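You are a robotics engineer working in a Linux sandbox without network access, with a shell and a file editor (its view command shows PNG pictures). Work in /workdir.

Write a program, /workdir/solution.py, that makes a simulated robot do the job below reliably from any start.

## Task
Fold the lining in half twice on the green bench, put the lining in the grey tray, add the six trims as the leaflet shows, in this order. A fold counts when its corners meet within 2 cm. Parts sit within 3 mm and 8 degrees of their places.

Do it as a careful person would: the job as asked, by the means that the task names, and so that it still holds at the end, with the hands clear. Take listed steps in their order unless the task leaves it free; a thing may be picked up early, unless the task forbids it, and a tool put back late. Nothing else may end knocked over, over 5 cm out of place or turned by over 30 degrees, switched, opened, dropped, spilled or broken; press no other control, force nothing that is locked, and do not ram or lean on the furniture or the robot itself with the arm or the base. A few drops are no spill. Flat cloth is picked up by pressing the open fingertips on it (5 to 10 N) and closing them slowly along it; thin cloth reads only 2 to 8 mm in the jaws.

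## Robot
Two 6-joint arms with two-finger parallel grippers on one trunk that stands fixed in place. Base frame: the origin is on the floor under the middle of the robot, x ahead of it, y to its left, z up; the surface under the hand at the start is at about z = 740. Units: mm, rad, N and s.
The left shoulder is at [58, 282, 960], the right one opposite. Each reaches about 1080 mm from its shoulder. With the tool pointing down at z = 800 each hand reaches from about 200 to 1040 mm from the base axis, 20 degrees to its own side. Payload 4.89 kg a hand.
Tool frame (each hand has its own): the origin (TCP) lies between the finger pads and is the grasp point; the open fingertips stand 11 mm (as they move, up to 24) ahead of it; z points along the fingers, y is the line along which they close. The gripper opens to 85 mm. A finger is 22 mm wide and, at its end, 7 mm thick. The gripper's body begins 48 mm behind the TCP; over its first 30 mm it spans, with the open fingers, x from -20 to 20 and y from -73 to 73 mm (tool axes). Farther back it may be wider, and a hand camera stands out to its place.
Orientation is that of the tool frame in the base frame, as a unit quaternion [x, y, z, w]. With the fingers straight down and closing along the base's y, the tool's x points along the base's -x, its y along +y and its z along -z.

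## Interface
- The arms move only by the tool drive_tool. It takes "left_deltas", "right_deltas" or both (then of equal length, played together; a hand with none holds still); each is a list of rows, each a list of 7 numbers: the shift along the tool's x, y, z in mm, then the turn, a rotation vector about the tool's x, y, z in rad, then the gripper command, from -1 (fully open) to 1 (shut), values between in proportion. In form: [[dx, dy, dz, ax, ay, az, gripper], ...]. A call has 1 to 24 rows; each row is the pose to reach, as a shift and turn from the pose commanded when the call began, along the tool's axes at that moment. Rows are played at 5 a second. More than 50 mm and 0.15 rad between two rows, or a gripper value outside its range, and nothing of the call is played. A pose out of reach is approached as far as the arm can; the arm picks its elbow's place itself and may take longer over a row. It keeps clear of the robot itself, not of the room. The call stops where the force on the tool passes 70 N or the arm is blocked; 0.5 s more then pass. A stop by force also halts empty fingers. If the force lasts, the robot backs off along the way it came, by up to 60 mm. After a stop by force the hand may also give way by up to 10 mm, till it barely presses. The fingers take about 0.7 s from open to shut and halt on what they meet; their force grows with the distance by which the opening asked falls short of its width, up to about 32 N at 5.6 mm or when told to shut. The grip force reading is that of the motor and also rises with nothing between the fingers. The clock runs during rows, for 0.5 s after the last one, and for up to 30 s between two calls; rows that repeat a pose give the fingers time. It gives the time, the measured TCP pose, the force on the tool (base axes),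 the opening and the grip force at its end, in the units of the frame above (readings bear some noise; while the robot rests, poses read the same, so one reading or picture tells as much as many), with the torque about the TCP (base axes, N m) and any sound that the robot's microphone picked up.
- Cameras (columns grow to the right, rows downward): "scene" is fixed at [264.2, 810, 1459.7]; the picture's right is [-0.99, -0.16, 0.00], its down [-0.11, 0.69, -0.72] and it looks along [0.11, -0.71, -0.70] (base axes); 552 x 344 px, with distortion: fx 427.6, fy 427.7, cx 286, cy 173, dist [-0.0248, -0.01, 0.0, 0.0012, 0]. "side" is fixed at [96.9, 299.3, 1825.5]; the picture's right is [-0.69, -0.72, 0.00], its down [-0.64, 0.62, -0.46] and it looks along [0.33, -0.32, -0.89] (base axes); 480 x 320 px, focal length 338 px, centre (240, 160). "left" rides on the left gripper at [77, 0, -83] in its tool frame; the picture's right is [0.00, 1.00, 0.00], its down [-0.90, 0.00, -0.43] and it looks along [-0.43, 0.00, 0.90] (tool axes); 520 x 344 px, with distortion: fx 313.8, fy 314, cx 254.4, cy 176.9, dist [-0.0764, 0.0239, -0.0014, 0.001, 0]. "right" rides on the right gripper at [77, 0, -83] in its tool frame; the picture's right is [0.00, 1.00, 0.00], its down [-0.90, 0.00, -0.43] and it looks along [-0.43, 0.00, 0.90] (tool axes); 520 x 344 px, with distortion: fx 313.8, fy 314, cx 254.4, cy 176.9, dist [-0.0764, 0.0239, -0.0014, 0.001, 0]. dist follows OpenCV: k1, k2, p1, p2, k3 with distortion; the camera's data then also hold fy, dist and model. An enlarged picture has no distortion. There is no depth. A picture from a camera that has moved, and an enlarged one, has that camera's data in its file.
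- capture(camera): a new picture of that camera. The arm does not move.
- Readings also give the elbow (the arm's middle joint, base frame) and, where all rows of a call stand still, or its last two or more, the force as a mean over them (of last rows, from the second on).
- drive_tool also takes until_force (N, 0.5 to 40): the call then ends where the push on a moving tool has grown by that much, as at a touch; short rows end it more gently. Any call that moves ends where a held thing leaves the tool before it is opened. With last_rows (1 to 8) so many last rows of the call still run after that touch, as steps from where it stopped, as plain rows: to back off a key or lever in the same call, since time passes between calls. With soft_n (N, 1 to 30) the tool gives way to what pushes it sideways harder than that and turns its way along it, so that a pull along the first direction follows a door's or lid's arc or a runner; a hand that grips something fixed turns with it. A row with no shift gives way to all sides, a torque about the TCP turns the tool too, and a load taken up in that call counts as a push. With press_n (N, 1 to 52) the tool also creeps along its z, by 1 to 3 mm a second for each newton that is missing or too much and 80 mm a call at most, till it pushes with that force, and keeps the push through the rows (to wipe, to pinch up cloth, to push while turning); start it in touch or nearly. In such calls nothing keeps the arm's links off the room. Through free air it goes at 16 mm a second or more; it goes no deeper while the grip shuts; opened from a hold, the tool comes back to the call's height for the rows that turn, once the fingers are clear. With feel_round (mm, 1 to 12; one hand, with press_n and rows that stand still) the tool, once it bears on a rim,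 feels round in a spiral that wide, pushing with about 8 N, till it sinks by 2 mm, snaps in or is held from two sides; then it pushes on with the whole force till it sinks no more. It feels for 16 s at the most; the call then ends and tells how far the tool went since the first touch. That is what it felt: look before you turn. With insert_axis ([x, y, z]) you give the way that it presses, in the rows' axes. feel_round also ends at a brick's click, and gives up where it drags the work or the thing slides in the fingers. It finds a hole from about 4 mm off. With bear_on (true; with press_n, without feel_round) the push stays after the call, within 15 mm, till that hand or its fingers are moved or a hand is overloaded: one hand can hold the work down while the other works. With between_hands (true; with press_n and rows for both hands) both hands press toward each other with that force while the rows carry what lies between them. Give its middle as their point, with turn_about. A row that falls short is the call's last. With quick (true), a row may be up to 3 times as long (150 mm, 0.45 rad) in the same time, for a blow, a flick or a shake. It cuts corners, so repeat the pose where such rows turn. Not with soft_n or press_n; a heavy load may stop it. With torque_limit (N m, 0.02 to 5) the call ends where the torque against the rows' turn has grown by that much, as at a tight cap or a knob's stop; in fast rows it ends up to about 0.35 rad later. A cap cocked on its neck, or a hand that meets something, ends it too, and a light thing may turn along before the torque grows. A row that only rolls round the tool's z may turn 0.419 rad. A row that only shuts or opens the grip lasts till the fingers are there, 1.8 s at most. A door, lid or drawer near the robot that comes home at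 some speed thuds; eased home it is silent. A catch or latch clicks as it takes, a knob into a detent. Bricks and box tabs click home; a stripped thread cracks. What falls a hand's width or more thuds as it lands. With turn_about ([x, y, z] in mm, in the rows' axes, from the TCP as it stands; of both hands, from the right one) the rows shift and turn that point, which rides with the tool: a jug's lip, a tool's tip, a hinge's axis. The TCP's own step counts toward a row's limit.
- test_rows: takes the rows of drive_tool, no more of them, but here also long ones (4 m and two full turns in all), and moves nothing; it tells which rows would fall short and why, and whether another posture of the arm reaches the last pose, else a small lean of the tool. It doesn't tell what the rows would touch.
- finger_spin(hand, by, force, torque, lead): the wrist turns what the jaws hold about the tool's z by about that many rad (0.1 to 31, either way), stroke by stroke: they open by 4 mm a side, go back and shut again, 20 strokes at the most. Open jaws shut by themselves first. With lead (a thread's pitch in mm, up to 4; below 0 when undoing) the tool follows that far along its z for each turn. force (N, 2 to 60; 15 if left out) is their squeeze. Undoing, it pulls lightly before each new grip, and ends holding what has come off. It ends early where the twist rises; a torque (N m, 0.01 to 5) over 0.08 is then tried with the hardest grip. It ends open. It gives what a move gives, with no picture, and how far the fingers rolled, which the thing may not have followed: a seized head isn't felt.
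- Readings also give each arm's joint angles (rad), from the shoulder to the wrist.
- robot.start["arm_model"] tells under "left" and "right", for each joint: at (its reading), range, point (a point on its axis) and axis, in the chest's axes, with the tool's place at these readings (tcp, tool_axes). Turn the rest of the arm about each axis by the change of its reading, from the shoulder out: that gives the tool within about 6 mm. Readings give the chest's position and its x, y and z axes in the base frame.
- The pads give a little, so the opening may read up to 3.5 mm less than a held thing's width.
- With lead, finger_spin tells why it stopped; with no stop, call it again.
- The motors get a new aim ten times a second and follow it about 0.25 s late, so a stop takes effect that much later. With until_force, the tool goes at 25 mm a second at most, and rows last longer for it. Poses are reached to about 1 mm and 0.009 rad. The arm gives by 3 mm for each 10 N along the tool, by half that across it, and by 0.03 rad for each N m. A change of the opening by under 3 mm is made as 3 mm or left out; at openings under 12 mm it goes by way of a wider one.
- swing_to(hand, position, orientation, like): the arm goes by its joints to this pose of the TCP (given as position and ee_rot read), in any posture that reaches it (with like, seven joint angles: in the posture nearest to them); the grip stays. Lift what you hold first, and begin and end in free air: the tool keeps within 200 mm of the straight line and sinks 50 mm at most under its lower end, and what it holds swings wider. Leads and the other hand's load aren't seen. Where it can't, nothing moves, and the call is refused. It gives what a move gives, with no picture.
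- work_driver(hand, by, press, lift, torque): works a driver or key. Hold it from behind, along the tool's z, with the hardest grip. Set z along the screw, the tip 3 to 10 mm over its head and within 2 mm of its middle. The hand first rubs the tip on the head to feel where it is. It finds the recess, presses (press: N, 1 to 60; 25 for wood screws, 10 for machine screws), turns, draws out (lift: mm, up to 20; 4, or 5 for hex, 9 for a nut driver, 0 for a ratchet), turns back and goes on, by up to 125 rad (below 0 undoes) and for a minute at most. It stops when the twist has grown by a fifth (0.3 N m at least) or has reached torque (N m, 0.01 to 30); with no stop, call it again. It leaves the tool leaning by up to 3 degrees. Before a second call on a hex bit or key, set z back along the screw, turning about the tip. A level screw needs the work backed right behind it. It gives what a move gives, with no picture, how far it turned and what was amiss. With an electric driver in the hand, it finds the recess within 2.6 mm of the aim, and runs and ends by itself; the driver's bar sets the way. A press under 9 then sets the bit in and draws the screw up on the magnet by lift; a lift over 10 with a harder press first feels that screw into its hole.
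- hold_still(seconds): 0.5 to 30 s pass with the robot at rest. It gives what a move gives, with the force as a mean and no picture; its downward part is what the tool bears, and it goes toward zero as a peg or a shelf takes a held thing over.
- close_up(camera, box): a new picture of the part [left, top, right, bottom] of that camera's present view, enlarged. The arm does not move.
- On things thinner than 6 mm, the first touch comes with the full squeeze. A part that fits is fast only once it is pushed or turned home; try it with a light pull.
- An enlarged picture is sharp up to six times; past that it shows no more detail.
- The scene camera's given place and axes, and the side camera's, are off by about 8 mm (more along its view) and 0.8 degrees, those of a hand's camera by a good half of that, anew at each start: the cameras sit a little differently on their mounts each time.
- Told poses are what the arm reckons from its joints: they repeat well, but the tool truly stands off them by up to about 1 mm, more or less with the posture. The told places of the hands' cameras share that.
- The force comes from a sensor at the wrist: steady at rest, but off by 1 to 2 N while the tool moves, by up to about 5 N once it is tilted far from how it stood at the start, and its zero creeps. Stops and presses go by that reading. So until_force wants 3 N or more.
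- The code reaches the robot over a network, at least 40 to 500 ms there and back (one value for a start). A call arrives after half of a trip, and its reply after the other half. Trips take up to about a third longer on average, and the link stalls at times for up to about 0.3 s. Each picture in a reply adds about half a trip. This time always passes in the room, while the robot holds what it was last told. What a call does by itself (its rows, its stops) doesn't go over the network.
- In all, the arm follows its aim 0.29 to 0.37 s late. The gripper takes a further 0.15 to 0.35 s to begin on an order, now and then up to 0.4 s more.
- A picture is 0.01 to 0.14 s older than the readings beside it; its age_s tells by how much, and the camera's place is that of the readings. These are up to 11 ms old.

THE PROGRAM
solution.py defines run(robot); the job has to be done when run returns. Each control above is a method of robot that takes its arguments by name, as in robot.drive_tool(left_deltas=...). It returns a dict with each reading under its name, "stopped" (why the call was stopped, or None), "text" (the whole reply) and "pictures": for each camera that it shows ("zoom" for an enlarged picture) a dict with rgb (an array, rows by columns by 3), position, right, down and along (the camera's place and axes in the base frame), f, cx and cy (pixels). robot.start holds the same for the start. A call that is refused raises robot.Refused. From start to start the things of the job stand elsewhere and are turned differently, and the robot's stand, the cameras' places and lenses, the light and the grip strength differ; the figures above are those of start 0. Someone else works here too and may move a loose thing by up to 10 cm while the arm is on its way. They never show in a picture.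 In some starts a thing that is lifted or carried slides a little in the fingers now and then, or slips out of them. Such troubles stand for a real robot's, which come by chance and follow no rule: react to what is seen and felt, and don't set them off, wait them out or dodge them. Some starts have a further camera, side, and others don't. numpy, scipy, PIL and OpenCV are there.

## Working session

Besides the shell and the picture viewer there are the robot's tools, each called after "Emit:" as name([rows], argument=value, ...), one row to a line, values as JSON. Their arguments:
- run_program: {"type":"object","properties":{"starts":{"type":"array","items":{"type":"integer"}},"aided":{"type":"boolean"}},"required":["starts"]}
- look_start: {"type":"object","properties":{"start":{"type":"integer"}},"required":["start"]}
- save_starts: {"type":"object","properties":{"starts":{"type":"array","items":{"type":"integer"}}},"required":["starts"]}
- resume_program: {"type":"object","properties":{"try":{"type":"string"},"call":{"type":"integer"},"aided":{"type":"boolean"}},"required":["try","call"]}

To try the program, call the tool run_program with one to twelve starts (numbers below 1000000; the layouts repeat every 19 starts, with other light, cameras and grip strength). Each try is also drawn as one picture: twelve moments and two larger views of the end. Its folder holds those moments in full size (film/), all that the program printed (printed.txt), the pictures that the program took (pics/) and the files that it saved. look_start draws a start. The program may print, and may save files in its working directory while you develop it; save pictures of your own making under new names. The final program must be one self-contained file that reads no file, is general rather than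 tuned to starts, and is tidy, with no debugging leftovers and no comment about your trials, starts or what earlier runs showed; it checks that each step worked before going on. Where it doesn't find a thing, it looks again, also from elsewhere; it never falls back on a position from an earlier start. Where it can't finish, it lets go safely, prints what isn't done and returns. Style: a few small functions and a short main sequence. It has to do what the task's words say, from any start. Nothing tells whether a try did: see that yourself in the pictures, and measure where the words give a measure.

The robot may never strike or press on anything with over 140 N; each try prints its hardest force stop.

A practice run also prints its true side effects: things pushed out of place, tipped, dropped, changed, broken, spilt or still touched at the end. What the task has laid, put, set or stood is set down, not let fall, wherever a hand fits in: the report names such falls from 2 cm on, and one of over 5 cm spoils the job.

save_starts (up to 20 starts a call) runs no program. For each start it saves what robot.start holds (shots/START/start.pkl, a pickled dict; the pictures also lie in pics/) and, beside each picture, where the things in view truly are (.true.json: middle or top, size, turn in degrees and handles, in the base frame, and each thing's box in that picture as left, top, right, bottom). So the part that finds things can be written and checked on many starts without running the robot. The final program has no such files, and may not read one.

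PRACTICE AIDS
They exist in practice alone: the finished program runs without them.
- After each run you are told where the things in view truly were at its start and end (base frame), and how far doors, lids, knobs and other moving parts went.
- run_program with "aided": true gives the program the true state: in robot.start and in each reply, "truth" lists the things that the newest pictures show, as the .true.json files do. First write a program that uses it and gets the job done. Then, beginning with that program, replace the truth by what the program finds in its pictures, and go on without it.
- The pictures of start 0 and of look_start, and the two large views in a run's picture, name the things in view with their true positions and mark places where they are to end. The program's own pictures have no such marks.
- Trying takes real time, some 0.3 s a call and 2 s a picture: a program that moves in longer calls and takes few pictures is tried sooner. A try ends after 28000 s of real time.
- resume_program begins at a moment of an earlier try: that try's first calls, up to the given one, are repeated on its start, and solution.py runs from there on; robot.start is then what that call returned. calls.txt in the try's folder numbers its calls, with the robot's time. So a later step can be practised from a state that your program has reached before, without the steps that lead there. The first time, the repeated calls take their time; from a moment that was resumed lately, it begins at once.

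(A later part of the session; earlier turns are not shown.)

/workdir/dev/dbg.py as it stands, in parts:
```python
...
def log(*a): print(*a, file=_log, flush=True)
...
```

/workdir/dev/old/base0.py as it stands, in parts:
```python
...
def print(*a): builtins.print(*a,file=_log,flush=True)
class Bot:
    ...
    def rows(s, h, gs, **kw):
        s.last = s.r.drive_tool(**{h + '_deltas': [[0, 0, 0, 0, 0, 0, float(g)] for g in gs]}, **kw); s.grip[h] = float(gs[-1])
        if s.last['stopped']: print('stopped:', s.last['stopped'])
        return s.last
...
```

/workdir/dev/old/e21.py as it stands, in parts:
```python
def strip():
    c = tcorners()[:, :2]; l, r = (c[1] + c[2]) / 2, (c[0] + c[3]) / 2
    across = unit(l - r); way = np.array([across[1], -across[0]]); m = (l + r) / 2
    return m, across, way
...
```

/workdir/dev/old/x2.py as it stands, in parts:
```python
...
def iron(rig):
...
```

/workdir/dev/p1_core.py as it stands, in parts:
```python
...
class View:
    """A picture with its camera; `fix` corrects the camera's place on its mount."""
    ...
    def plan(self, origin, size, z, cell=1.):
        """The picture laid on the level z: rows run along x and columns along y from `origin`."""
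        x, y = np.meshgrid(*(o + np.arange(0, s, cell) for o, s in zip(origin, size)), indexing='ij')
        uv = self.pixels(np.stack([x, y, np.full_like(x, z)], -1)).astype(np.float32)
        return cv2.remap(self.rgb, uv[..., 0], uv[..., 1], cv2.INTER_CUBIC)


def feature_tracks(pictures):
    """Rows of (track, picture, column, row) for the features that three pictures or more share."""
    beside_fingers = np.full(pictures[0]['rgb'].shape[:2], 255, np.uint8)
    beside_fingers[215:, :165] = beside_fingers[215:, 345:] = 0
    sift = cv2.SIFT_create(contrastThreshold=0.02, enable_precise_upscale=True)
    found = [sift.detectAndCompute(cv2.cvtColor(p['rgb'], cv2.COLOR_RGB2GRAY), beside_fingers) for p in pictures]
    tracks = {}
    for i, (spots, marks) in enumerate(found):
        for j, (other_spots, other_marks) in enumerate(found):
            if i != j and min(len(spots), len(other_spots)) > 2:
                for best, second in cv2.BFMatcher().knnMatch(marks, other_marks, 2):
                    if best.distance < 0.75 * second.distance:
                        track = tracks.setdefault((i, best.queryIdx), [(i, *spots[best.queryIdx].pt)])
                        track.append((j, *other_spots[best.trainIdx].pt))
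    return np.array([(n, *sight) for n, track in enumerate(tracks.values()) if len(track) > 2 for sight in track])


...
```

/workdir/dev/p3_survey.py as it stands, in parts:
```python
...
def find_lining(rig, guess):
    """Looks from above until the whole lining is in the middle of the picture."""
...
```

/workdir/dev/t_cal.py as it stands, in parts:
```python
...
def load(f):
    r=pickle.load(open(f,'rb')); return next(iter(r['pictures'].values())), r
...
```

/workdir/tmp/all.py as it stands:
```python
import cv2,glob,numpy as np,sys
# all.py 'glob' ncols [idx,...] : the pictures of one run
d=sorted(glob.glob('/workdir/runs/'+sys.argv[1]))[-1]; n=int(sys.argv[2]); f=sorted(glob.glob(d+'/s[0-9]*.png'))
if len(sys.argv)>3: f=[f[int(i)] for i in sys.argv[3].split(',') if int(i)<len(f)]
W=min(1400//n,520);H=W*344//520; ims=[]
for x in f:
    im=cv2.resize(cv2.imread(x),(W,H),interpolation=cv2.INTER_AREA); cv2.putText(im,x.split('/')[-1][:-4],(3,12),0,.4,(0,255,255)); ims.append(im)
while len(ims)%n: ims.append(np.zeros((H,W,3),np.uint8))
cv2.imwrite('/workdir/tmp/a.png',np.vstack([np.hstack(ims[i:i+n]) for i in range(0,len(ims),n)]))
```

```bash
cd /workdir; for s in 380 386; do echo == $s; tail -n 14 runs/050_start$s/log.txt | cut -c1-600; done; ls runs/050_start380 | tr '\n' ' '
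```

```text
== 380
[76-81 s18 t170 r282] find_lining  [ 429.1 -170.4]  -> L area 0.53 c[ 434.2 -174.1] size[161. 323.] fill 0.980 rot -0 ['C[ 356.1 -332.4] d1.0', 'C[358.1 -15.4] d1.4', 'C[507.4 -16.6] d1.5', 'C[ 507.5 -331.3] d1.5'] TRUE [[505, -335, 741], [506, -21, 741], [508, -17, 741], [508, -331, 741]] open 0.51 
RESULT strip True [[505, -335, 741], [506, -21, 741], [508, -17, 741], [508, -331, 741]] sides [5, 314, 4, 314] open 0.51 top 753.0 {}
[81-85 s18 t185 r324] raise_end  [369.1 -30.4]  ->  
  NOTE guess [459.7  -2.1 783.3] TRUE [[506, -332, 741], [436, -51, 751], [442, -38, 759], [509, -327, 741]]
  NOTE corner [446.6 -36.6 765. ] 1.138693345194545 [421.8 -79.  887.5] (array([477.9, 163.6, 915.8]), array([417.3, 312.5, 899. ]), np.float64(-15.670194395729984)) TRUE [[506, -332, 741], [436, -51, 751], [442, -38, 759], [509, -327, 741]]
  NOTE held [array([-35.5,   9.9,  10.3]), array([-40.2,   5.2, -18.9])] l[442.2 -42.5 794.7] F[-0.2 -1.   1.2] g2.1/30.5 r[ 417.7 -103.6  898.8] F[ 0.  -0.2  1.5] g2.1/34.2
[85-96 s21 t219 r435] take_corners   -> [29.2 15. ] 
  NOTE tail [ 507.3 -216.2] 6.941217644188082 99.11939813202348 [29.2 15. ] TRUE [[508, -218, 741], [520, -39, 916], [524, -43, 940], [512, -212, 741]]
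  NOTE down [array([-18. ,   8.8,  -9.1]), array([-30. ,  -4.5, -25.3])] l[ 478.  -204.1  774.3] F[-5.1 -0.7  4.3] g2.1/31.3 r[ 379.  -203.1  777.5] F[6.  1.8 2.4] g2.1/34.1
    !call 104 drive_tool [] stopped=None ['left hand out of reach, approached as far as the arm can: row 1 (row 1: joint 3 at its end (1 is at the shoulder); short by 11.0 mm and 0.0 rad)']
second_fold FAILED an arm could not get where it had to
RESULT FAILED an arm could not get where it had to l[ 487.1 -239.7  841.5] F[ 0.5 -1.   0.2] g20.0/0.1 r[ 356.3 -205.7  859.2] F[0.2 0.5 0.7] g20.0/0.0
    !call 107 drive_tool [] stopped=None ['left hand out of reach, approached as far as the arm can: row 2 (row 2: joint 3 at its end (1 is at the shoulder); short by 20.0 mm and 0.0 rad)']
put_down FAILED an arm could not get where it had to
== 386
[104-109 s22 t205 r323] find_lining  [ 430.  -270.8]  -> L area 0.53 c[ 431.7 -272.7] size[159.5 321.6] fill 0.986 rot 0 ['C[ 354.3 -431.4] d0.7', 'C[ 353.1 -115.3] d0.8', 'C[ 506.8 -113.3] d1.1', 'C[ 508.7 -428. ] d1.3'] TRUE [[509, -430, 741], [508, -118, 741], [510, -111, 741], [511, -428, 741]] open 0.5 
RESULT strip True [[509, -430, 741], [508, -118, 741], [510, -111, 741], [511, -428, 741]] sides [2, 312, 7, 317] open 0.5 top 750.0 {}
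[109-113 s22 t219 r377] raise_end  [ 370.  -130.8]  ->  
  NOTE guess [ 459.8 -102.8  781.5] TRUE [[509, -428, 741], [454, -133, 749], [460, -123, 761], [511, -426, 741]]
  NOTE corner [ 464.9 -125.   764.8] 0.796169859617202 [ 422.1 -180.5  885.3] (array([492.6,  72.9, 913.7]), array([462.8, 226.5, 873.4]), np.float64(-24.76225602372798)) TRUE [[509, -428, 741], [454, -133, 749], [460, -123, 761], [511, -426, 741]]
  NOTE held [array([-42.1,   4.6, -21.4]), array([-40. ,   1.1, -30.6])] l[ 456.7 -134.2  792.9] F[ 0.9  2.  -2.7] g1.9/34.2 r[ 417.8 -205.   896.5] F[ 0.3  1.7 -0.4] g1.9/26.5
[113-124 s25 t250 r500] take_corners   -> [30.3 19.4] 
  NOTE tail [ 510.7 -255.9] 6.519033372610177 104.38352569075045 [30.3 19.4] TRUE [[512, -258, 741], [516, -79, 942], [517, -92, 955], [514, -256, 741]]
  NOTE down [array([-31.3,  -0.3, -31.9]), array([-32.3, -32.6,  -4.1])] l[ 477.5 -238.1  773. ] F[-7.8 -1.3  3. ] g1.9/34.8 r[ 376.9 -238.   778.4] F[7.8 2.2 2.7] g1.9/27.1
    !call 132 drive_tool [] stopped=None ['left hand out of reach, approached as far as the arm can: row 2 (row 2: joint 3 at its end (1 is at the shoulder); short by 21.0 mm and 0.0 rad)']
second_fold FAILED an arm could not get where it had to
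RESULT FAILED an arm could not get where it had to l[ 482.5 -270.4  873.1] F[-0.4 -0.8  1. ] g19.9/0.0 r[ 353.  -241.1  899.6] F[ 0.8  0.1 -0.2] g19.7/0.2
    !call 135 drive_tool [] stopped=None ['left hand out of reach, approached as far as the arm can: row 1 (row 1: joint 3 at its end (1 is at the shoulder); short by 9.0 mm and 0.0 rad)']
put_down FAILED an arm could not get where it had to
calls.txt film film.png keep.pkl log.txt pics printed.txt s001_l.pkl s001_l.png s002_l.pkl s002_l.png s003_l.pkl s003_l.png s004_l.pkl s004_l.png s005_l.pkl s005_l.png s006_l.pkl s006_l.png s007_r.pkl s007_r.png s008_r.pkl s008_r.png s009_r.pkl s009_r.png s010_r.pkl s010_r.png s011_r.pkl s011_r.png s012_r.pkl s012_r.png s013_r.pkl s013_r.png s014_r.pkl s014_r.png s015_r.pkl s015_r.png s016_r.pkl s016_r.png s017_r.pkl s017_r.png s018_r.pkl s018_r.png s019_l.pkl s019_l.png s020_l.pkl s020_l.png s021_l.pkl s021_l.png s022_l.pkl s022_l.png s023_l.pkl s023_l.png s024_l.pkl s024_l.png s025_r.pkl s025_r.png solution.py 
```

```bash
cd /workdir; for s in 388 389; do echo == $s; grep -E "find_lining|lay_out|drag|FAILED" runs/050_start$s/log.txt | sed -E 's/size\[[^]]*\]//; s/ +/ /g' | cut -c1-330 | head -16; done; python3 tmp/all.py '050_start388' 4 15,16,17,18,19,20,21,22
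```

```text
== 388
[44-47 s15 t56 r61] find_lining [ 400. -500.] -> L area 0.33 c[ 455.8 -525.5] fill 0.751 rot -43 ['C[ 492.8 -630.8] d0.9', 'C[ 467.5 -409.3] d1.4', 'C[ 378.9 -601.9] d4.7', 'C[ 370. -470.7] d4.9'] TRUE [[397, -546, 741], [368, -474, 748], [443, -446, 747], [493, -634, 741]] open 0.32 
[47-54 s15 t74 r100] drag C[ 467.5 -409.3] d1.4 [ 492.8 -116.2] -> 
[54-61 s17 t82 r108] find_lining [ 455.8 -525.5] -> L area 0.54 c[ 493.6 -309.4] fill 0.662 rot 17 ['C[ 626.3 -388.3] d1.0', 'C[ 478.5 -142.1] d1.6', 'C[ 350.1 -362.4] d2.6', 'C[ 405. -456.7] d2.7'] TRUE [[403, -460, 741], [347, -365, 741], [465, -168, 741], [628, -391, 741]] open 0.52 
[61-73 s17 t117 r191] lay_out [ 453.4 -226.2] C[ 478.5 -142.1] d1.6 C[ 626.3 -388.3] d1.0 -> True 
[73-78 s18 t126 r198] find_lining [ 453.4 -226.2] -> L area 0.90 c[ 449.9 -215.3] fill 0.906 rot -8 ['C[340.7 -40.8] d0.8', 'C[ 288.6 -342. ] d1.1', 'C[593. -74.3] d1.9', 'C[ 588.3 -379.3] d2.1'] TRUE [[287, -345, 741], [339, -40, 741], [567, -77, 746], [593, -377, 741]] open 0.87 
[78-90 s18 t160 r274] lay_out [ 453.4 -226.2] C[593. -74.3] d1.9 C[ 588.3 -379.3] d2.1 -> True 
[90-95 s19 t169 r281] find_lining [ 453.4 -226.2] -> L area 0.89 c[ 448.7 -213.4] fill 0.946 rot -7 ['C[340.6 -40.8] d0.7', 'C[ 291.6 -343.7] d1.1', 'C[589.5 -70.2] d2.1', 'C[ 572.5 -375.8] d3.6'] TRUE [[290, -347, 741], [338, -40, 741], [562, -79, 743], [577, -365, 752]] open 0.86 
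[95-107 s19 t203 r368] lay_out [ 453.4 -226.2] C[589.5 -70.2] d2.1 C[ 572.5 -375.8] d3.6 -> True 
[107-112 s20 t212 r375] find_lining [ 453.4 -226.2] -> L area 0.87 c[ 459.5 -229.3] fill 0.954 rot -0 ['C[335.1 -70.6] d0.8', 'C[ 320.4 -376.7] d1.1', 'C[ 597.3 -378.2] d1.5', 'C[588.2 -71. ] d2.1'] TRUE [[319, -380, 741], [333, -69, 741], [560, -79, 742], [590, -364, 752]] open 0.85 
[112-124 s20 t246 r478] lay_out [ 453.4 -226.2] C[588.2 -71. ] d2.1 C[ 597.3 -378.2] d1.5 -> True 
[124-129 s21 t254 r485] find_lining [ 453.4 -226.2] -> L area 0.84 c[ 461.6 -230.3] fill 0.964 rot 0 ['C[334.1 -79.8] d0.8', 'C[ 337.8 -388.1] d1.0', 'C[ 587.4 -380.2] d2.0', 'C[587.4 -67.9] d2.0'] TRUE [[337, -391, 741], [332, -78, 741], [559, -72, 744], [583, -364, 753]] open 0.82 
[129-141 s21 t288 r592] lay_out [ 453.4 -226.2] C[587.4 -67.9] d2.0 C[ 587.4 -380.2] d2.0 -> True 
[141-146 s22 t297 r600] find_lining [ 453.4 -226.2] -> L area 0.81 c[ 460.1 -233.3] fill 0.927 rot -2 ['C[343.9 -77.7] d0.7', 'C[ 335.8 -388.3] d1.2', 'C[596.8 -75.2] d1.9', 'C[ 580.8 -378.3] d3.0'] TRUE [[334, -391, 741], [342, -76, 741], [569, -75, 742], [575, -365, 754]] open 0.8 
[146-158 s22 t335 r694] lay_out [ 453.4 -226.2] C[596.8 -75.2] d1.9 C[ 580.8 -378.3] d3.0 -> True 
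== 389
[44-50 s16 t74 r69] find_lining [ 400. -500.] -> L area 0.33 c[ 402.4 -387.8] fill 0.759 rot -9 ['C[ 479.4 -474.2] d1.5', 'C[ 373.7 -476.5] d4.9', 'C[ 354.1 -287.4] d5.9', 'C[ 286. -430.1] d5.9'] TRUE [[360, -418, 741], [299, -371, 745], [355, -286, 741], [481, -476, 741]] open 0.32 
[50-57 s16 t94 r102] drag C[ 479.4 -474.2] d1.5 [ 678.3 -494.8] -> 
[57-64 s18 t104 r111] find_lining [ 402.4 -387.8] -> L area 0.66 c[ 477.8 -398.3] fill 0.744 rot 39 ['C[ 477.9 -235.2] d1.5', 'C[ 289.1 -392.9] d2.1', 'C[ 662.2 -481.5] d2.3', 'C[ 362.4 -498. ] d5.3'] TRUE [[413, -453, 741], [288, -394, 741], [456, -270, 741], [664, -482, 741]] open 0.63 
[64-76 s18 t143 r199] lay_out [ 404. -126.] C[ 477.9 -235.2] d1.5 C[ 662.2 -481.5] d2.3 -> True 
[76-81 s19 t153 r208] find_lining [ 404. -126.] -> L area 0.92 c[ 400.5 -112.6] fill 0.911 rot -8 ['C[289.1 63.5] d0.9', 'C[ 238.7 -239.7] d0.9', 'C[ 531. -286.1] d1.1', 'C[536.6 34.5] d1.7'] TRUE [[238, -242, 741], [288, 65, 741], [508, 10, 741], [535, -282, 741]] open 0.87 
[81-93 s19 t196 r306] lay_out [ 404. -126.] C[536.6 34.5] d1.7 C[ 531. -286.1] d1.1 -> False 
[93-98 s20 t205 r316] find_lining [ 404. -126.] -> L area 0.86 c[ 377.1 -111.3] fill 0.963 rot 5 ['C[489.9 56.2] d0.7', 'C[ 519.4 -251.7] d1.0', 'C[239.4 30.1] d2.2', 'C[ 258.5 -279.7] d5.4'] TRUE [[523, -253, 742], [493, 57, 741], [287, 20, 741], [289, -277, 741]] open 0.83 
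[98-110 s20 t248 r410] lay_out [ 404. -126.] C[489.9 56.2] d0.7 C[ 519.4 -251.7] d1.0 -> True 
[110-115 s21 t258 r419] find_lining [ 404. -126.] -> L area 0.98 c[ 384.2 -126.3] fill 0.958 rot 0 ['C[528.3 32.4] d1.4', 'C[238.6 24. ] d1.7', 'C[ 540.4 -281.5] d1.7', 'C[ 236.7 -285.1] d3.5'] TRUE [[542, -283, 750], [531, 29, 741], [241, 23, 749], [244, -283, 759]] open 0.94 
[115-127 s21 t296 r512] lay_out [ 404. -126.] C[528.3 32.4] d1.4 C[ 540.4 -281.5] d1.7 -> False 
[127-132 s22 t306 r529] find_lining [ 404. -126.] -> L area 0.97 c[ 386.6 -106.7] fill 0.956 rot 3 ['C[ 539.8 -251.9] d0.9', 'C[523.8 54.1] d1.7', 'C[ 247.3 -275.8] d3.9', 'C[230.6 30.8] d5.0'] TRUE [[249, -278, 746], [238, 28, 759], [527, 54, 742], [530, -254, 741]] open 0.93 
[132-144 s22 t344 r639] lay_out [ 404. -126.] C[523.8 54.1] d1.7 C[ 539.8 -251.9] d0.9 -> True 
[144-149 s23 t354 r647] find_lining [ 404. -126.] -> L area 0.94 c[ 393.2 -125. ] fill 0.947 rot -1 ['C[525. 35.1] d1.2', 'C[ 537.5 -282.7] d1.7', 'C[ 245.4 -277.7] d3.3', 'C[260. 31.3] d4.8'] TRUE [[248, -280, 745], [266, 28, 760], [529, 26, 741], [537, -283, 741]] open 0.89 
[149-161 s23 t391 r724] lay_out [ 404. -126.] C[525. 35.1] d1.2 C[ 537.5 -282.7] d1.7 -> True 
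```

View /workdir/tmp/a.png

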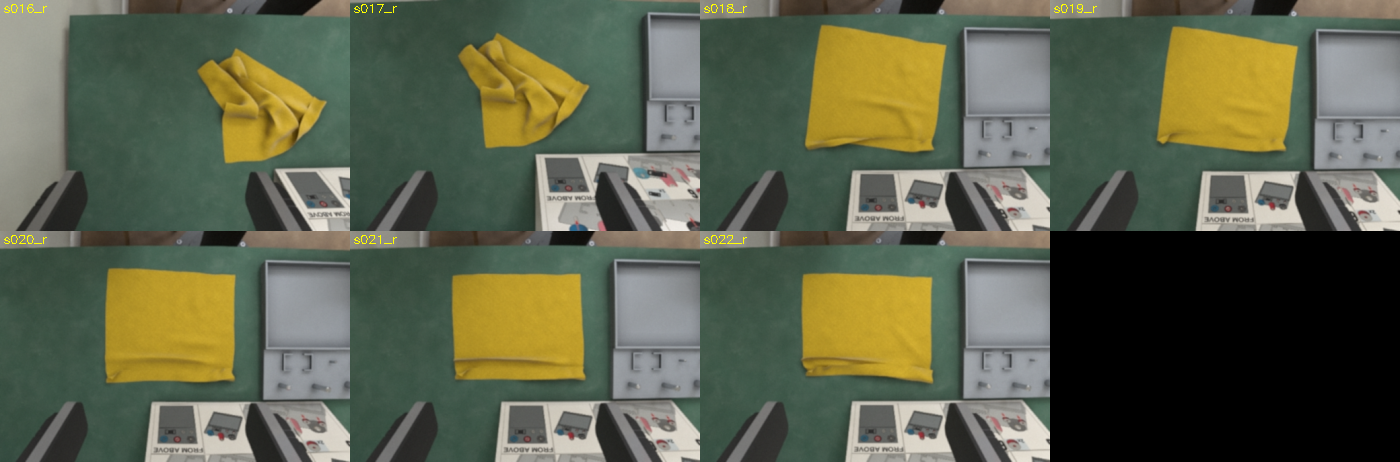

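```bash
cd /workdir; for s in 383 384 386 387 392 395 397; do echo == $s; grep -E "lay_out|drag|FAILED|RESULT st" runs/050_start$s/log.txt | sed -E 's/size\[[^]]*\]//; s/ +/ /g; s/ t[0-9]+ r[0-9]+//' | cut -c1-130 | head -7; done; cat > tmp/seq.py <<'E'
import sys,glob,pickle,cv2,numpy as np,re
exec(open('/workdir/dev/p1_core.py').read()); exec(open('/workdir/dev/p2_clothsee.py').read())
# usage: seq.py run starts ncols : plan crops of each find_lining result
run=sys.argv[1]; n=int(sys.argv[3]); S=int(sys.argv[4]) if len(sys.argv)>4 else 220; rows=[]
for s in sys.argv[2].split(','):
    d=glob.glob(f'/workdir/runs/{run}_start{s}')[0]; ims=[]
    for l in open(d+'/log.txt'):
        m=re.match(r'\[\d+-\d+ s(\d+).*find_lining.*c\[ *([-\d.]+) +([-\d.]+) *\] size',l)
        if m and len(ims)<n:
            k=pickle.load(open(glob.glob(f'{d}/s{int(m[1]):03d}_?.pkl')[0],'rb')); v=View(next(iter(k['r']['pictures'].values())),k['fix'])
            c=np.array([float(m[2]),float(m[3])]); im=v.plan(c-220,[440,440],742,440/S)[::-1,::-1,::-1].copy()[:S,:S]
            cv2.putText(im,f'{s} s{m[1]}',(2,12),0,.4,(255,255,255)); ims.append(im)
    rows.append(np.hstack(ims+[np.zeros((S,S,3),np.uint8)]*(n-len(ims))))
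cv2.imwrite('/workdir/tmp/a.png',np.vstack(rows))
E
python3 tmp/seq.py 050 383,384,386,387,392,395,397 6 200
```

```text
== 383
[50-62 s16] lay_out [ 504.8 -274.2] C[ 475.3 -322.1] d0.9 C[ 630. -526.6] d1.2 -> False 
[67-79 s17] lay_out [ 504.8 -274.2] C[ 624.6 -119. ] d0.9 C[ 653.6 -427.5] d1.1 -> True 
RESULT strip True [[530, -433, 741], [526, -119, 741], [495, -112, 741], [530, -425, 741]] sides [8, 314, 31, 314] open 0.5 top 75
second_fold FAILED an arm could not get where it had to
RESULT FAILED an arm could not get where it had to l[ 501.2 -264.1 904.1] F[-0.1 0.4 0.3] g19.6/0.1 r[ 372.4 -217.2 938.9] F[0.1 0
put_down FAILED an arm could not get where it had to
== 384
[50-57 s16] drag C[ 450. -512.5] d1.1 [ 618.7 -575.4] -> 
[64-76 s18] lay_out [ 405.4 -174.2] C[ 466.9 -290.2] d1.0 C[ 606.7 -564.1] d1.9 -> True 
[81-93 s19] lay_out [ 405.4 -174.2] C[536.6 -14.9] d1.2 C[ 537.1 -329.1] d1.1 -> True 
RESULT strip True [[506, -332, 741], [507, -18, 741], [511, -15, 741], [512, -333, 741]] sides [6, 314, 5, 318] open 0.53 top 753.
second_fold FAILED an arm could not get where it had to
RESULT FAILED an arm could not get where it had to l[ 490.5 -232.1 870. ] F[-2. -0.7 -2. ] g20.4/0.1 r[ 352.7 -195.9 899.9] F[ 1.3
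put_down FAILED an arm could not get where it had to
== 386
[50-57 s16] drag C[ 568.5 -591.7] d0.8 [ 706.8 -672.1] -> 
[64-71 s18] drag C[ 552.7 -391.2] d0.9 [ 504. -164.] -> 
[78-90 s20] lay_out [ 404. -274.] C[ 514.1 -185.2] d2.6 C[ 701.6 -404.7] d1.2 -> True 
RESULT strip True [[509, -430, 741], [508, -118, 741], [510, -111, 741], [511, -428, 741]] sides [2, 312, 7, 317] open 0.5 top 750
second_fold FAILED an arm could not get where it had to
RESULT FAILED an arm could not get where it had to l[ 482.5 -270.4 873.1] F[-0.4 -0.8 1. ] g19.9/0.0 r[ 353. -241.1 899.6] F[ 0.8 
put_down FAILED an arm could not get where it had to
== 387
[47-54 s15] drag C[ 409.1 -658.7] d1.0 [ 450.6 -749.7] -> 
[58-65 s16] drag C[ 469.3 -440.1] d0.7 [ 432.5 -164.7] -> 
[72-84 s18] lay_out [ 402.3 -274.7] C[ 432.9 -180.2] d3.0 C[ 580.5 -438.2] d1.2 -> True 
pinch FAILED the lining is not in the fingers
first_fold FAILED the lining is not in the fingers
RESULT FAILED the lining is not in the fingers l[ 390.4 -133.8 764.9] F[-0.2 -0.6 5.4] g2.0/33.3 r[ 383.7 -415.7 765.9] F[1.1 0.4 
== 392
[47-54 s15] drag C[ 425. -401.2] d1.0 [ 512.9 -116.2] -> 
[61-73 s17] lay_out [ 453.4 -226.2] C[ 485. -152.1] d2.7 C[ 590.7 -413. ] d0.9 -> True 
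[78-90 s18] lay_out [ 453.4 -226.2] C[591.5 -64.3] d3.4 C[ 592.6 -376.2] d2.1 -> True 
[95-107 s19] lay_out [ 453.4 -226.2] C[593. -74.] d4.0 C[ 580. -373.7] d2.4 -> True 
[112-124 s20] lay_out [ 453.4 -226.2] C[597.4 -71.2] d4.6 C[ 588.9 -378.4] d3.2 -> True 
[129-136 s21] drag C[ 328.5 -376.3] d1.3 [ 405.9 -560.7] -> 
[143-155 s23] lay_out [ 453.4 -226.2] C[ 506.4 -133.4] d1.6 C[ 656.2 -401.3] d3.4 -> True 
== 395
[50-57 s16] drag C[ 441.6 -372.9] d1.1 [ 553.4 -116.2] -> 
[64-76 s18] lay_out [ 453.4 -226.2] C[ 553. -129.7] d2.2 C[ 616.1 -382.4] d1.0 -> False 
[81-93 s19] lay_out [ 453.4 -226.2] C[553.8 -64.5] d0.7 C[ 599.1 -370.2] d1.1 -> True 
RESULT strip True [[503, -383, 753], [512, -73, 741], [474, -64, 741], [478, -381, 741]] sides [27, 310, 39, 317] open 0.5 top 756
find_lining FAILED an arm could not get where it had to
RESULT FAILED an arm could not get where it had to l[ 466.1 -228.5 942.4] F[ 0.4 -1.4 -0.9] g20.3/0.1 r[ 331. -182.3 959.9] F[ 0.4
put_down FAILED an arm could not get where it had to
== 397
[50-57 s16] drag C[ 555.7 -456.2] d1.2 [ 698.7 -565.5] -> 
[64-72 s18] drag C[ 534.1 -298.2] d1.6 [504. -64.] -> 
[79-91 s20] lay_out [ 404. -174.] C[503.5 -73.2] d1.5 C[ 673.9 -320.9] d1.5 -> True 
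[96-108 s21] lay_out [ 404. -174.] C[529.4 -30. ] d1.3 C[ 530.7 -332.6] d2.0 -> True 
[113-125 s22] lay_out [ 404. -174.] C[541.8 -23.3] d2.6 C[ 533.8 -325.3] d3.6 -> False 
[130-142 s23] lay_out [ 404. -174.] C[530.9 -87.8] d0.8 C[ 453.4 -387.1] d1.1 -> True 
[147-159 s24] lay_out [ 404. -174.] C[543.1 -20.5] d1.5 C[ 540.1 -327.7] d2.8 -> True 
```

View /workdir/tmp/a.png

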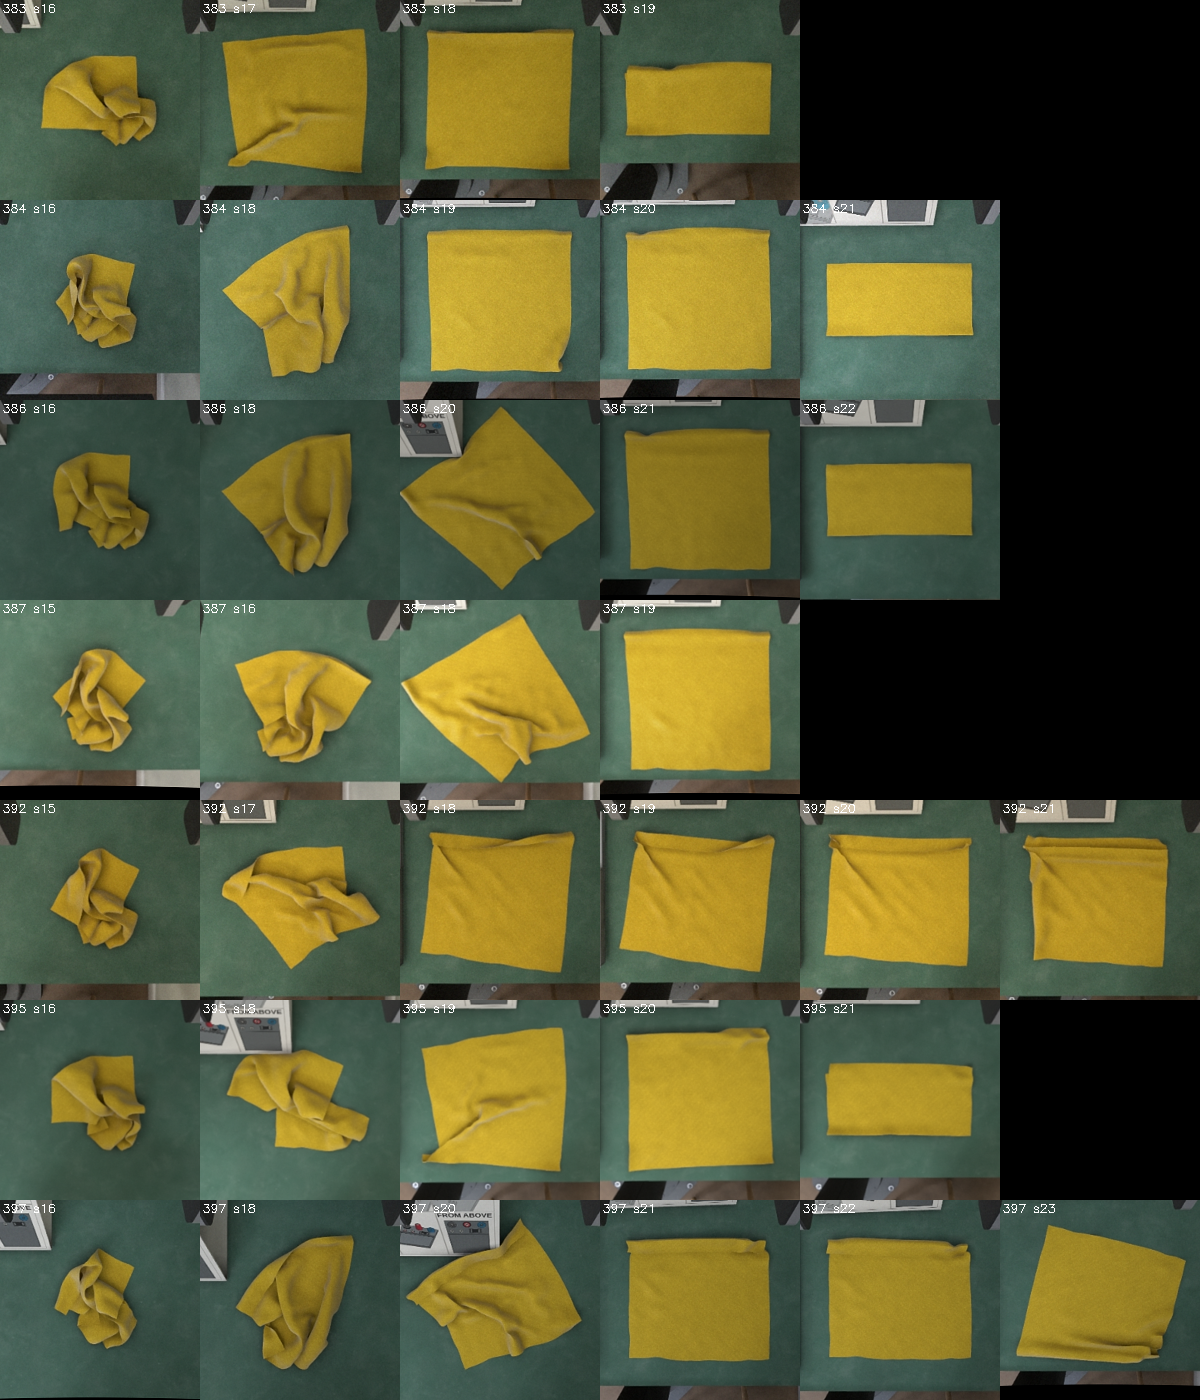

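```bash
cd /workdir; grep -n -A16 "def iron" dev/old/x2.py; grep -l "iron(" dev/old/*
```

```text
43:def iron(rig):
44-    c = tcorners()[:, :2]; e = unit(c[2] - c[3]); back = np.array([-e[1], e[0]])
45-    G = {'left': Grasp(c[2] - e * 40 + back * 17, e), 'right': Grasp(c[3] + e * 40 + back * 17, e)}
46-    rig.opening.update({h: 55 for h in HANDS})
47-    rig.follow({h: [g.pose(g.xy, 300), g.pose(g.xy, 40)] for h, g in G.items()})
48-    rig.follow({h: [g.pose(g.xy, 3)] for h, g in G.items()}, step=6)
49-    rig.grip(G, *[55] * 6, press_n=5)
50-    rig.follow({h: [g.pose(g.xy, 60), g.pose(g.xy + (e * 170 if h == 'left' else e * 115), 100)] for h, g in G.items()})
51-    g = G['right']; rig.follow({'right': [g.pose(g.xy + e * 115, 30), g.pose(g.xy + e * 115, 3)]}, step=10)
52-    rig.grip(['right'], *[55] * 6, press_n=5)
53-    rig.follow({'right': [g.pose(g.xy + e * 115, 60)]})
54-def sweep(rig, G, ends, way, h=7, run=50):
55-    rig.grip(G, 8, 14, 20, 20, 20)
56-    rig.follow({k: [g.pose(ends[k] + way * 10, h), g.pose(ends[k] + way * run, h)] for k, g in G.items()}, step=6)
57-    rig.follow({k: [(rig.place(k) + [0, 0, 100], None)] for k in G}, step=25)
58-def look_tray(rig):
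59-    park(rig, 'right'); rig.look_at('left', np.array([400., 170, 746]), 400)
dev/old/e19.py
dev/old/x2.py
```

```bash
cd /workdir; for s in 380 381 383 384 386 387 388 389 392 395 397; do echo == $s; grep -B1 -A3 -E "\] lay_out" runs/050_start$s/log.txt | grep -E "\] (pinch|lay_out|find_l)" | python3 -c "
import sys,re
g=None;n=0
for l in sys.stdin:
    if '] pinch' in l: g=re.findall(r' g([\d.]+)/',l)
    elif 'lay_out' in l: print('  ',g,re.findall(r' d([\d.]+)',l),l.split('->')[1].strip(),end=' '); p=1; n+=1
    elif 'find_l' in l and n and p: print(re.search(r'size\[[^]]*\] fill [\d.]+ rot \S+',l)[0], re.search(r'open \S+',l)[0]); p=0
    if n>3 and not p: break
"; done; grep -n "iron\|sweep" dev/old/e19.py | cut -c1-200; cmp <(tail -n 30 runs/024_start*0/solution.py 2>/dev/null | head -0) /dev/null; grep -c "iron(rig)" runs/024_*/solution.py | head -2
```

```text
== 380
   None ['1.0', '1.0'] True size[314.6 319.3] fill 0.957 rot 0 open 0.97
== 381
   None ['0.8', '1.1'] True size[314.9 320.5] fill 0.958 rot 1 open 0.97
== 383
   None ['0.9', '1.2'] False size[315.6 314.9] fill 0.872 rot 3 open 0.87
   ['2.1', '2.1'] ['0.9', '1.1'] True size[308.4 323.8] fill 0.951 rot -0 open 0.94
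== 384
   None ['1.0', '1.9'] True size[313. 319.] fill 0.955 rot 0 open 0.94
   ['2.5', '2.8'] ['1.2', '1.1'] True size[314.4 316.8] fill 0.971 rot 1 open 0.97
== 386
   None ['2.6', '1.2'] True size[312.1 319.7] fill 0.955 rot 1 open 0.97
== 387
   None ['3.0', '1.2'] True size[314.  321.9] fill 0.947 rot 0 open 0.96
== 388
   None ['1.6', '1.0'] True size[306. 312.] fill 0.906 rot -8 open 0.87
   ['2.8', '4.8'] ['1.9', '2.1'] True size[289.  313.2] fill 0.946 rot -7 open 0.86
   ['2.8', '2.4'] ['2.1', '3.6'] True size[279.1 314.7] fill 0.954 rot -0 open 0.85
   ['2.8', '2.4'] ['2.1', '1.5'] True size[258.7 323. ] fill 0.964 rot 0 open 0.82
== 389
   None ['1.5', '2.3'] True size[300.6 321. ] fill 0.911 rot -8 open 0.87
   ['2.3', '2.3'] ['1.7', '1.1'] False size[267. 320.] fill 0.963 rot 5 open 0.83
   ['2.1', '2.1'] ['0.7', '1.0'] True size[307.5 319. ] fill 0.958 rot 0 open 0.94
   ['3.2', '5.3'] ['1.4', '1.7'] False size[304.8 320.9] fill 0.956 rot 3 open 0.93
== 392
   None ['2.7', '0.9'] True size[310.2 317.5] fill 0.885 rot -5 open 0.88
   ['2.8', '2.3'] ['3.4', '2.1'] True size[300.6 314. ] fill 0.897 rot -8 open 0.85
   ['2.8', '3.9'] ['4.0', '2.4'] True size[281.8 315. ] fill 0.950 rot -2 open 0.86
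   ['2.3', '2.3'] ['4.6', '3.2'] True size[282.1 318.1] fill 0.903 rot -3 open 0.82
== 395
   None ['2.2', '1.0'] False size[315.1 316.7] fill 0.853 rot 0 open 0.85
   ['2.1', '2.1'] ['0.7', '1.1'] True size[306.5 318.1] fill 0.957 rot 2 open 0.93
== 397
   None ['1.5', '1.5'] True size[272.  313.7] fill 0.962 rot 1 open 0.83
   ['2.8', '3.1'] ['1.3', '2.0'] True size[267.  319.9] fill 0.953 rot 0 open 0.82
   ['10.9', '3.6'] ['2.6', '3.6'] False size[296.8 314.6] fill 0.891 rot -14 open 0.83
   ['2.0', '2.0'] ['0.8', '1.1'] True size[290.1 320.3] fill 0.953 rot -3 open 0.9
2:TABLE = [dict(F=10, op=48, e=18, k=k, stretch=s, trail=0, sweep=7, iron=i, drag=d, sp=sp) for k in (9, 17) for s in (0, 1) for i, d, sp in ((1, 60, 24), (0, 110, 28), (1, 110, 32))]
8:    if v['iron']: iron(rig); find_lining(rig, site); tlog('IRONED')
9:    L = fold1(rig, site, dict(trail=35, sweep=0), end=80)
31:    sweep(rig, {'right': g}, {'right': np.array([360., 225])}, np.array([0, 1.]), 13, 40)
runs/024_start0/solution.py:2
runs/024_start114/solution.py:2
```

```bash
cd /workdir; for s in 380 381 383 384 386 387 388 389 392 395 397; do echo -n "$s: "; grep -B4 -m1 -E "\] lay_out" runs/050_start$s/log.txt | grep "\] pinch" | tail -1 | sed -E 's/.*left.: "([^"]*)".*->/\1/' | grep -oE " g[0-9.]+" | tr '\n' ' '; grep -B6 -m1 -E "\] lay_out" runs/050_start$s/log.txt | grep find_lining | tail -1 | sed -E "s/.*rot [-0-9]+ //" | cut -c1-250; done; grep -E "IRONED" runs/024_*/log.txt | cut -c1-170 | head -4
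```

```text
380:  g2.1  g2.1 ['C[ 522.4 -415. ] d1.0', 'C[ 364.2 -204.4] d1.0', 'C[ 319.  -413.9] d4.1', 'C[ 321.  -346.4] d4.2'] TRUE [[380, -401, 741], [317, -346, 741], [361, -203, 741], [522, -417, 741]] open 0.38 
381:  g1.9  g1.9 ['C[ 544.6 -260.6] d0.8', 'C[ 617.5 -506.6] d1.1', 'C[ 448.2 -378.1] d3.5', 'C[ 498.3 -506.5] d4.7'] TRUE [[493, -449, 741], [447, -378, 741], [543, -260, 741], [619, -509, 741]] open 0.39 
383:  g2.1  g2.1 ['C[ 475.3 -322.1] d0.9', 'C[ 630.  -526.6] d1.2', 'C[ 532.7 -567.1] d3.6', 'C[ 435.4 -484.2] d3.7'] TRUE [[510, -512, 741], [435, -485, 744], [473, -320, 741], [630, -528, 741]] open 0.36 
384:  g2.0  g2.0 ['C[ 466.9 -290.2] d1.0', 'C[ 606.7 -564.1] d1.9', 'C[ 279.1 -400.3] d2.3', 'C[ 289.4 -495.6] d4.6'] TRUE [[352, -488, 741], [278, -399, 741], [469, -288, 741], [611, -563, 741]] open 0.6 
386:  g1.9  g1.9 ['C[ 302.3 -406.7] d1.1', 'C[ 470.6 -610.6] d1.2', 'C[ 701.6 -404.7] d1.2', 'C[ 514.1 -185.2] d2.6'] TRUE [[472, -612, 741], [299, -407, 741], [513, -180, 741], [704, -404, 741]] open 0.88 
387:  g2.0  g2.0 ['C[ 212.6 -395. ] d0.8', 'C[ 580.5 -438.2] d1.2', 'C[ 320.2 -589.2] d1.4', 'C[ 432.9 -180.2] d3.0'] TRUE [[319, -591, 741], [212, -395, 741], [431, -175, 741], [584, -437, 741]] open 0.82 
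388:  g2.8  g2.0 ['C[ 626.3 -388.3] d1.0', 'C[ 478.5 -142.1] d1.6', 'C[ 350.1 -362.4] d2.6', 'C[ 405.  -456.7] d2.7'] TRUE [[403, -460, 741], [347, -365, 741], [465, -168, 741], [628, -391, 741]] open 0.52 
389:  g2.3  g4.8 ['C[ 477.9 -235.2] d1.5', 'C[ 289.1 -392.9] d2.1', 'C[ 662.2 -481.5] d2.3', 'C[ 362.4 -498. ] d5.3'] TRUE [[413, -453, 741], [288, -394, 741], [456, -270, 741], [664, -482, 741]] open 0.63 
392:  g8.5  g2.1 ['C[ 323.6 -302. ] d0.9', 'C[ 590.7 -413. ] d0.9', 'C[ 435.7 -495.7] d2.2', 'C[ 485.  -152.1] d2.7'] TRUE [[436, -473, 741], [321, -302, 741], [463, -189, 742], [592, -415, 741]] open 0.54 
395:  g2.1  g2.1 ['C[ 440.1 -235.2] d1.0', 'C[ 616.1 -382.4] d1.0', 'C[ 501.  -439.2] d1.6', 'C[ 553.  -129.7] d2.2'] TRUE [[501, -441, 741], [439, -233, 741], [555, -132, 741], [617, -384, 741]] open 0.44 
397:  g3.6  g3.9 ['C[ 347.1 -201.1] d0.6', 'C[ 453.3 -455.6] d1.4', 'C[503.5 -73.2] d1.5', 'C[ 673.9 -320.9] d1.5'] TRUE [[459, -448, 741], [345, -200, 741], [487, -94, 743], [655, -338, 742]] open 0.68 
runs/024_start0/log.txt:IRONED [[247, -323, 741], [248, -15, 741], [558, -9, 741], [556, -320, 742]] sides [309, 308, 310, 311] open 0.97 top 748.0 {}
runs/024_start114/log.txt:IRONED [[248, -321, 741], [248, -18, 741], [558, -9, 741], [559, -321, 741]] sides [311, 303, 310, 312] open 0.97 top 747.0 {}
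runs/024_start152/log.txt:IRONED [[247, -325, 741], [247, -19, 741], [556, -9, 741], [558, -319, 742]] sides [311, 306, 309, 310] open 0.98 top 748.0 {}
runs/024_start171/log.txt:IRONED [[249, -324, 741], [246, -17, 741], [555, -7, 741], [559, -318, 741]] sides [310, 307, 309, 311] open 0.98 top 746.0 {}
```

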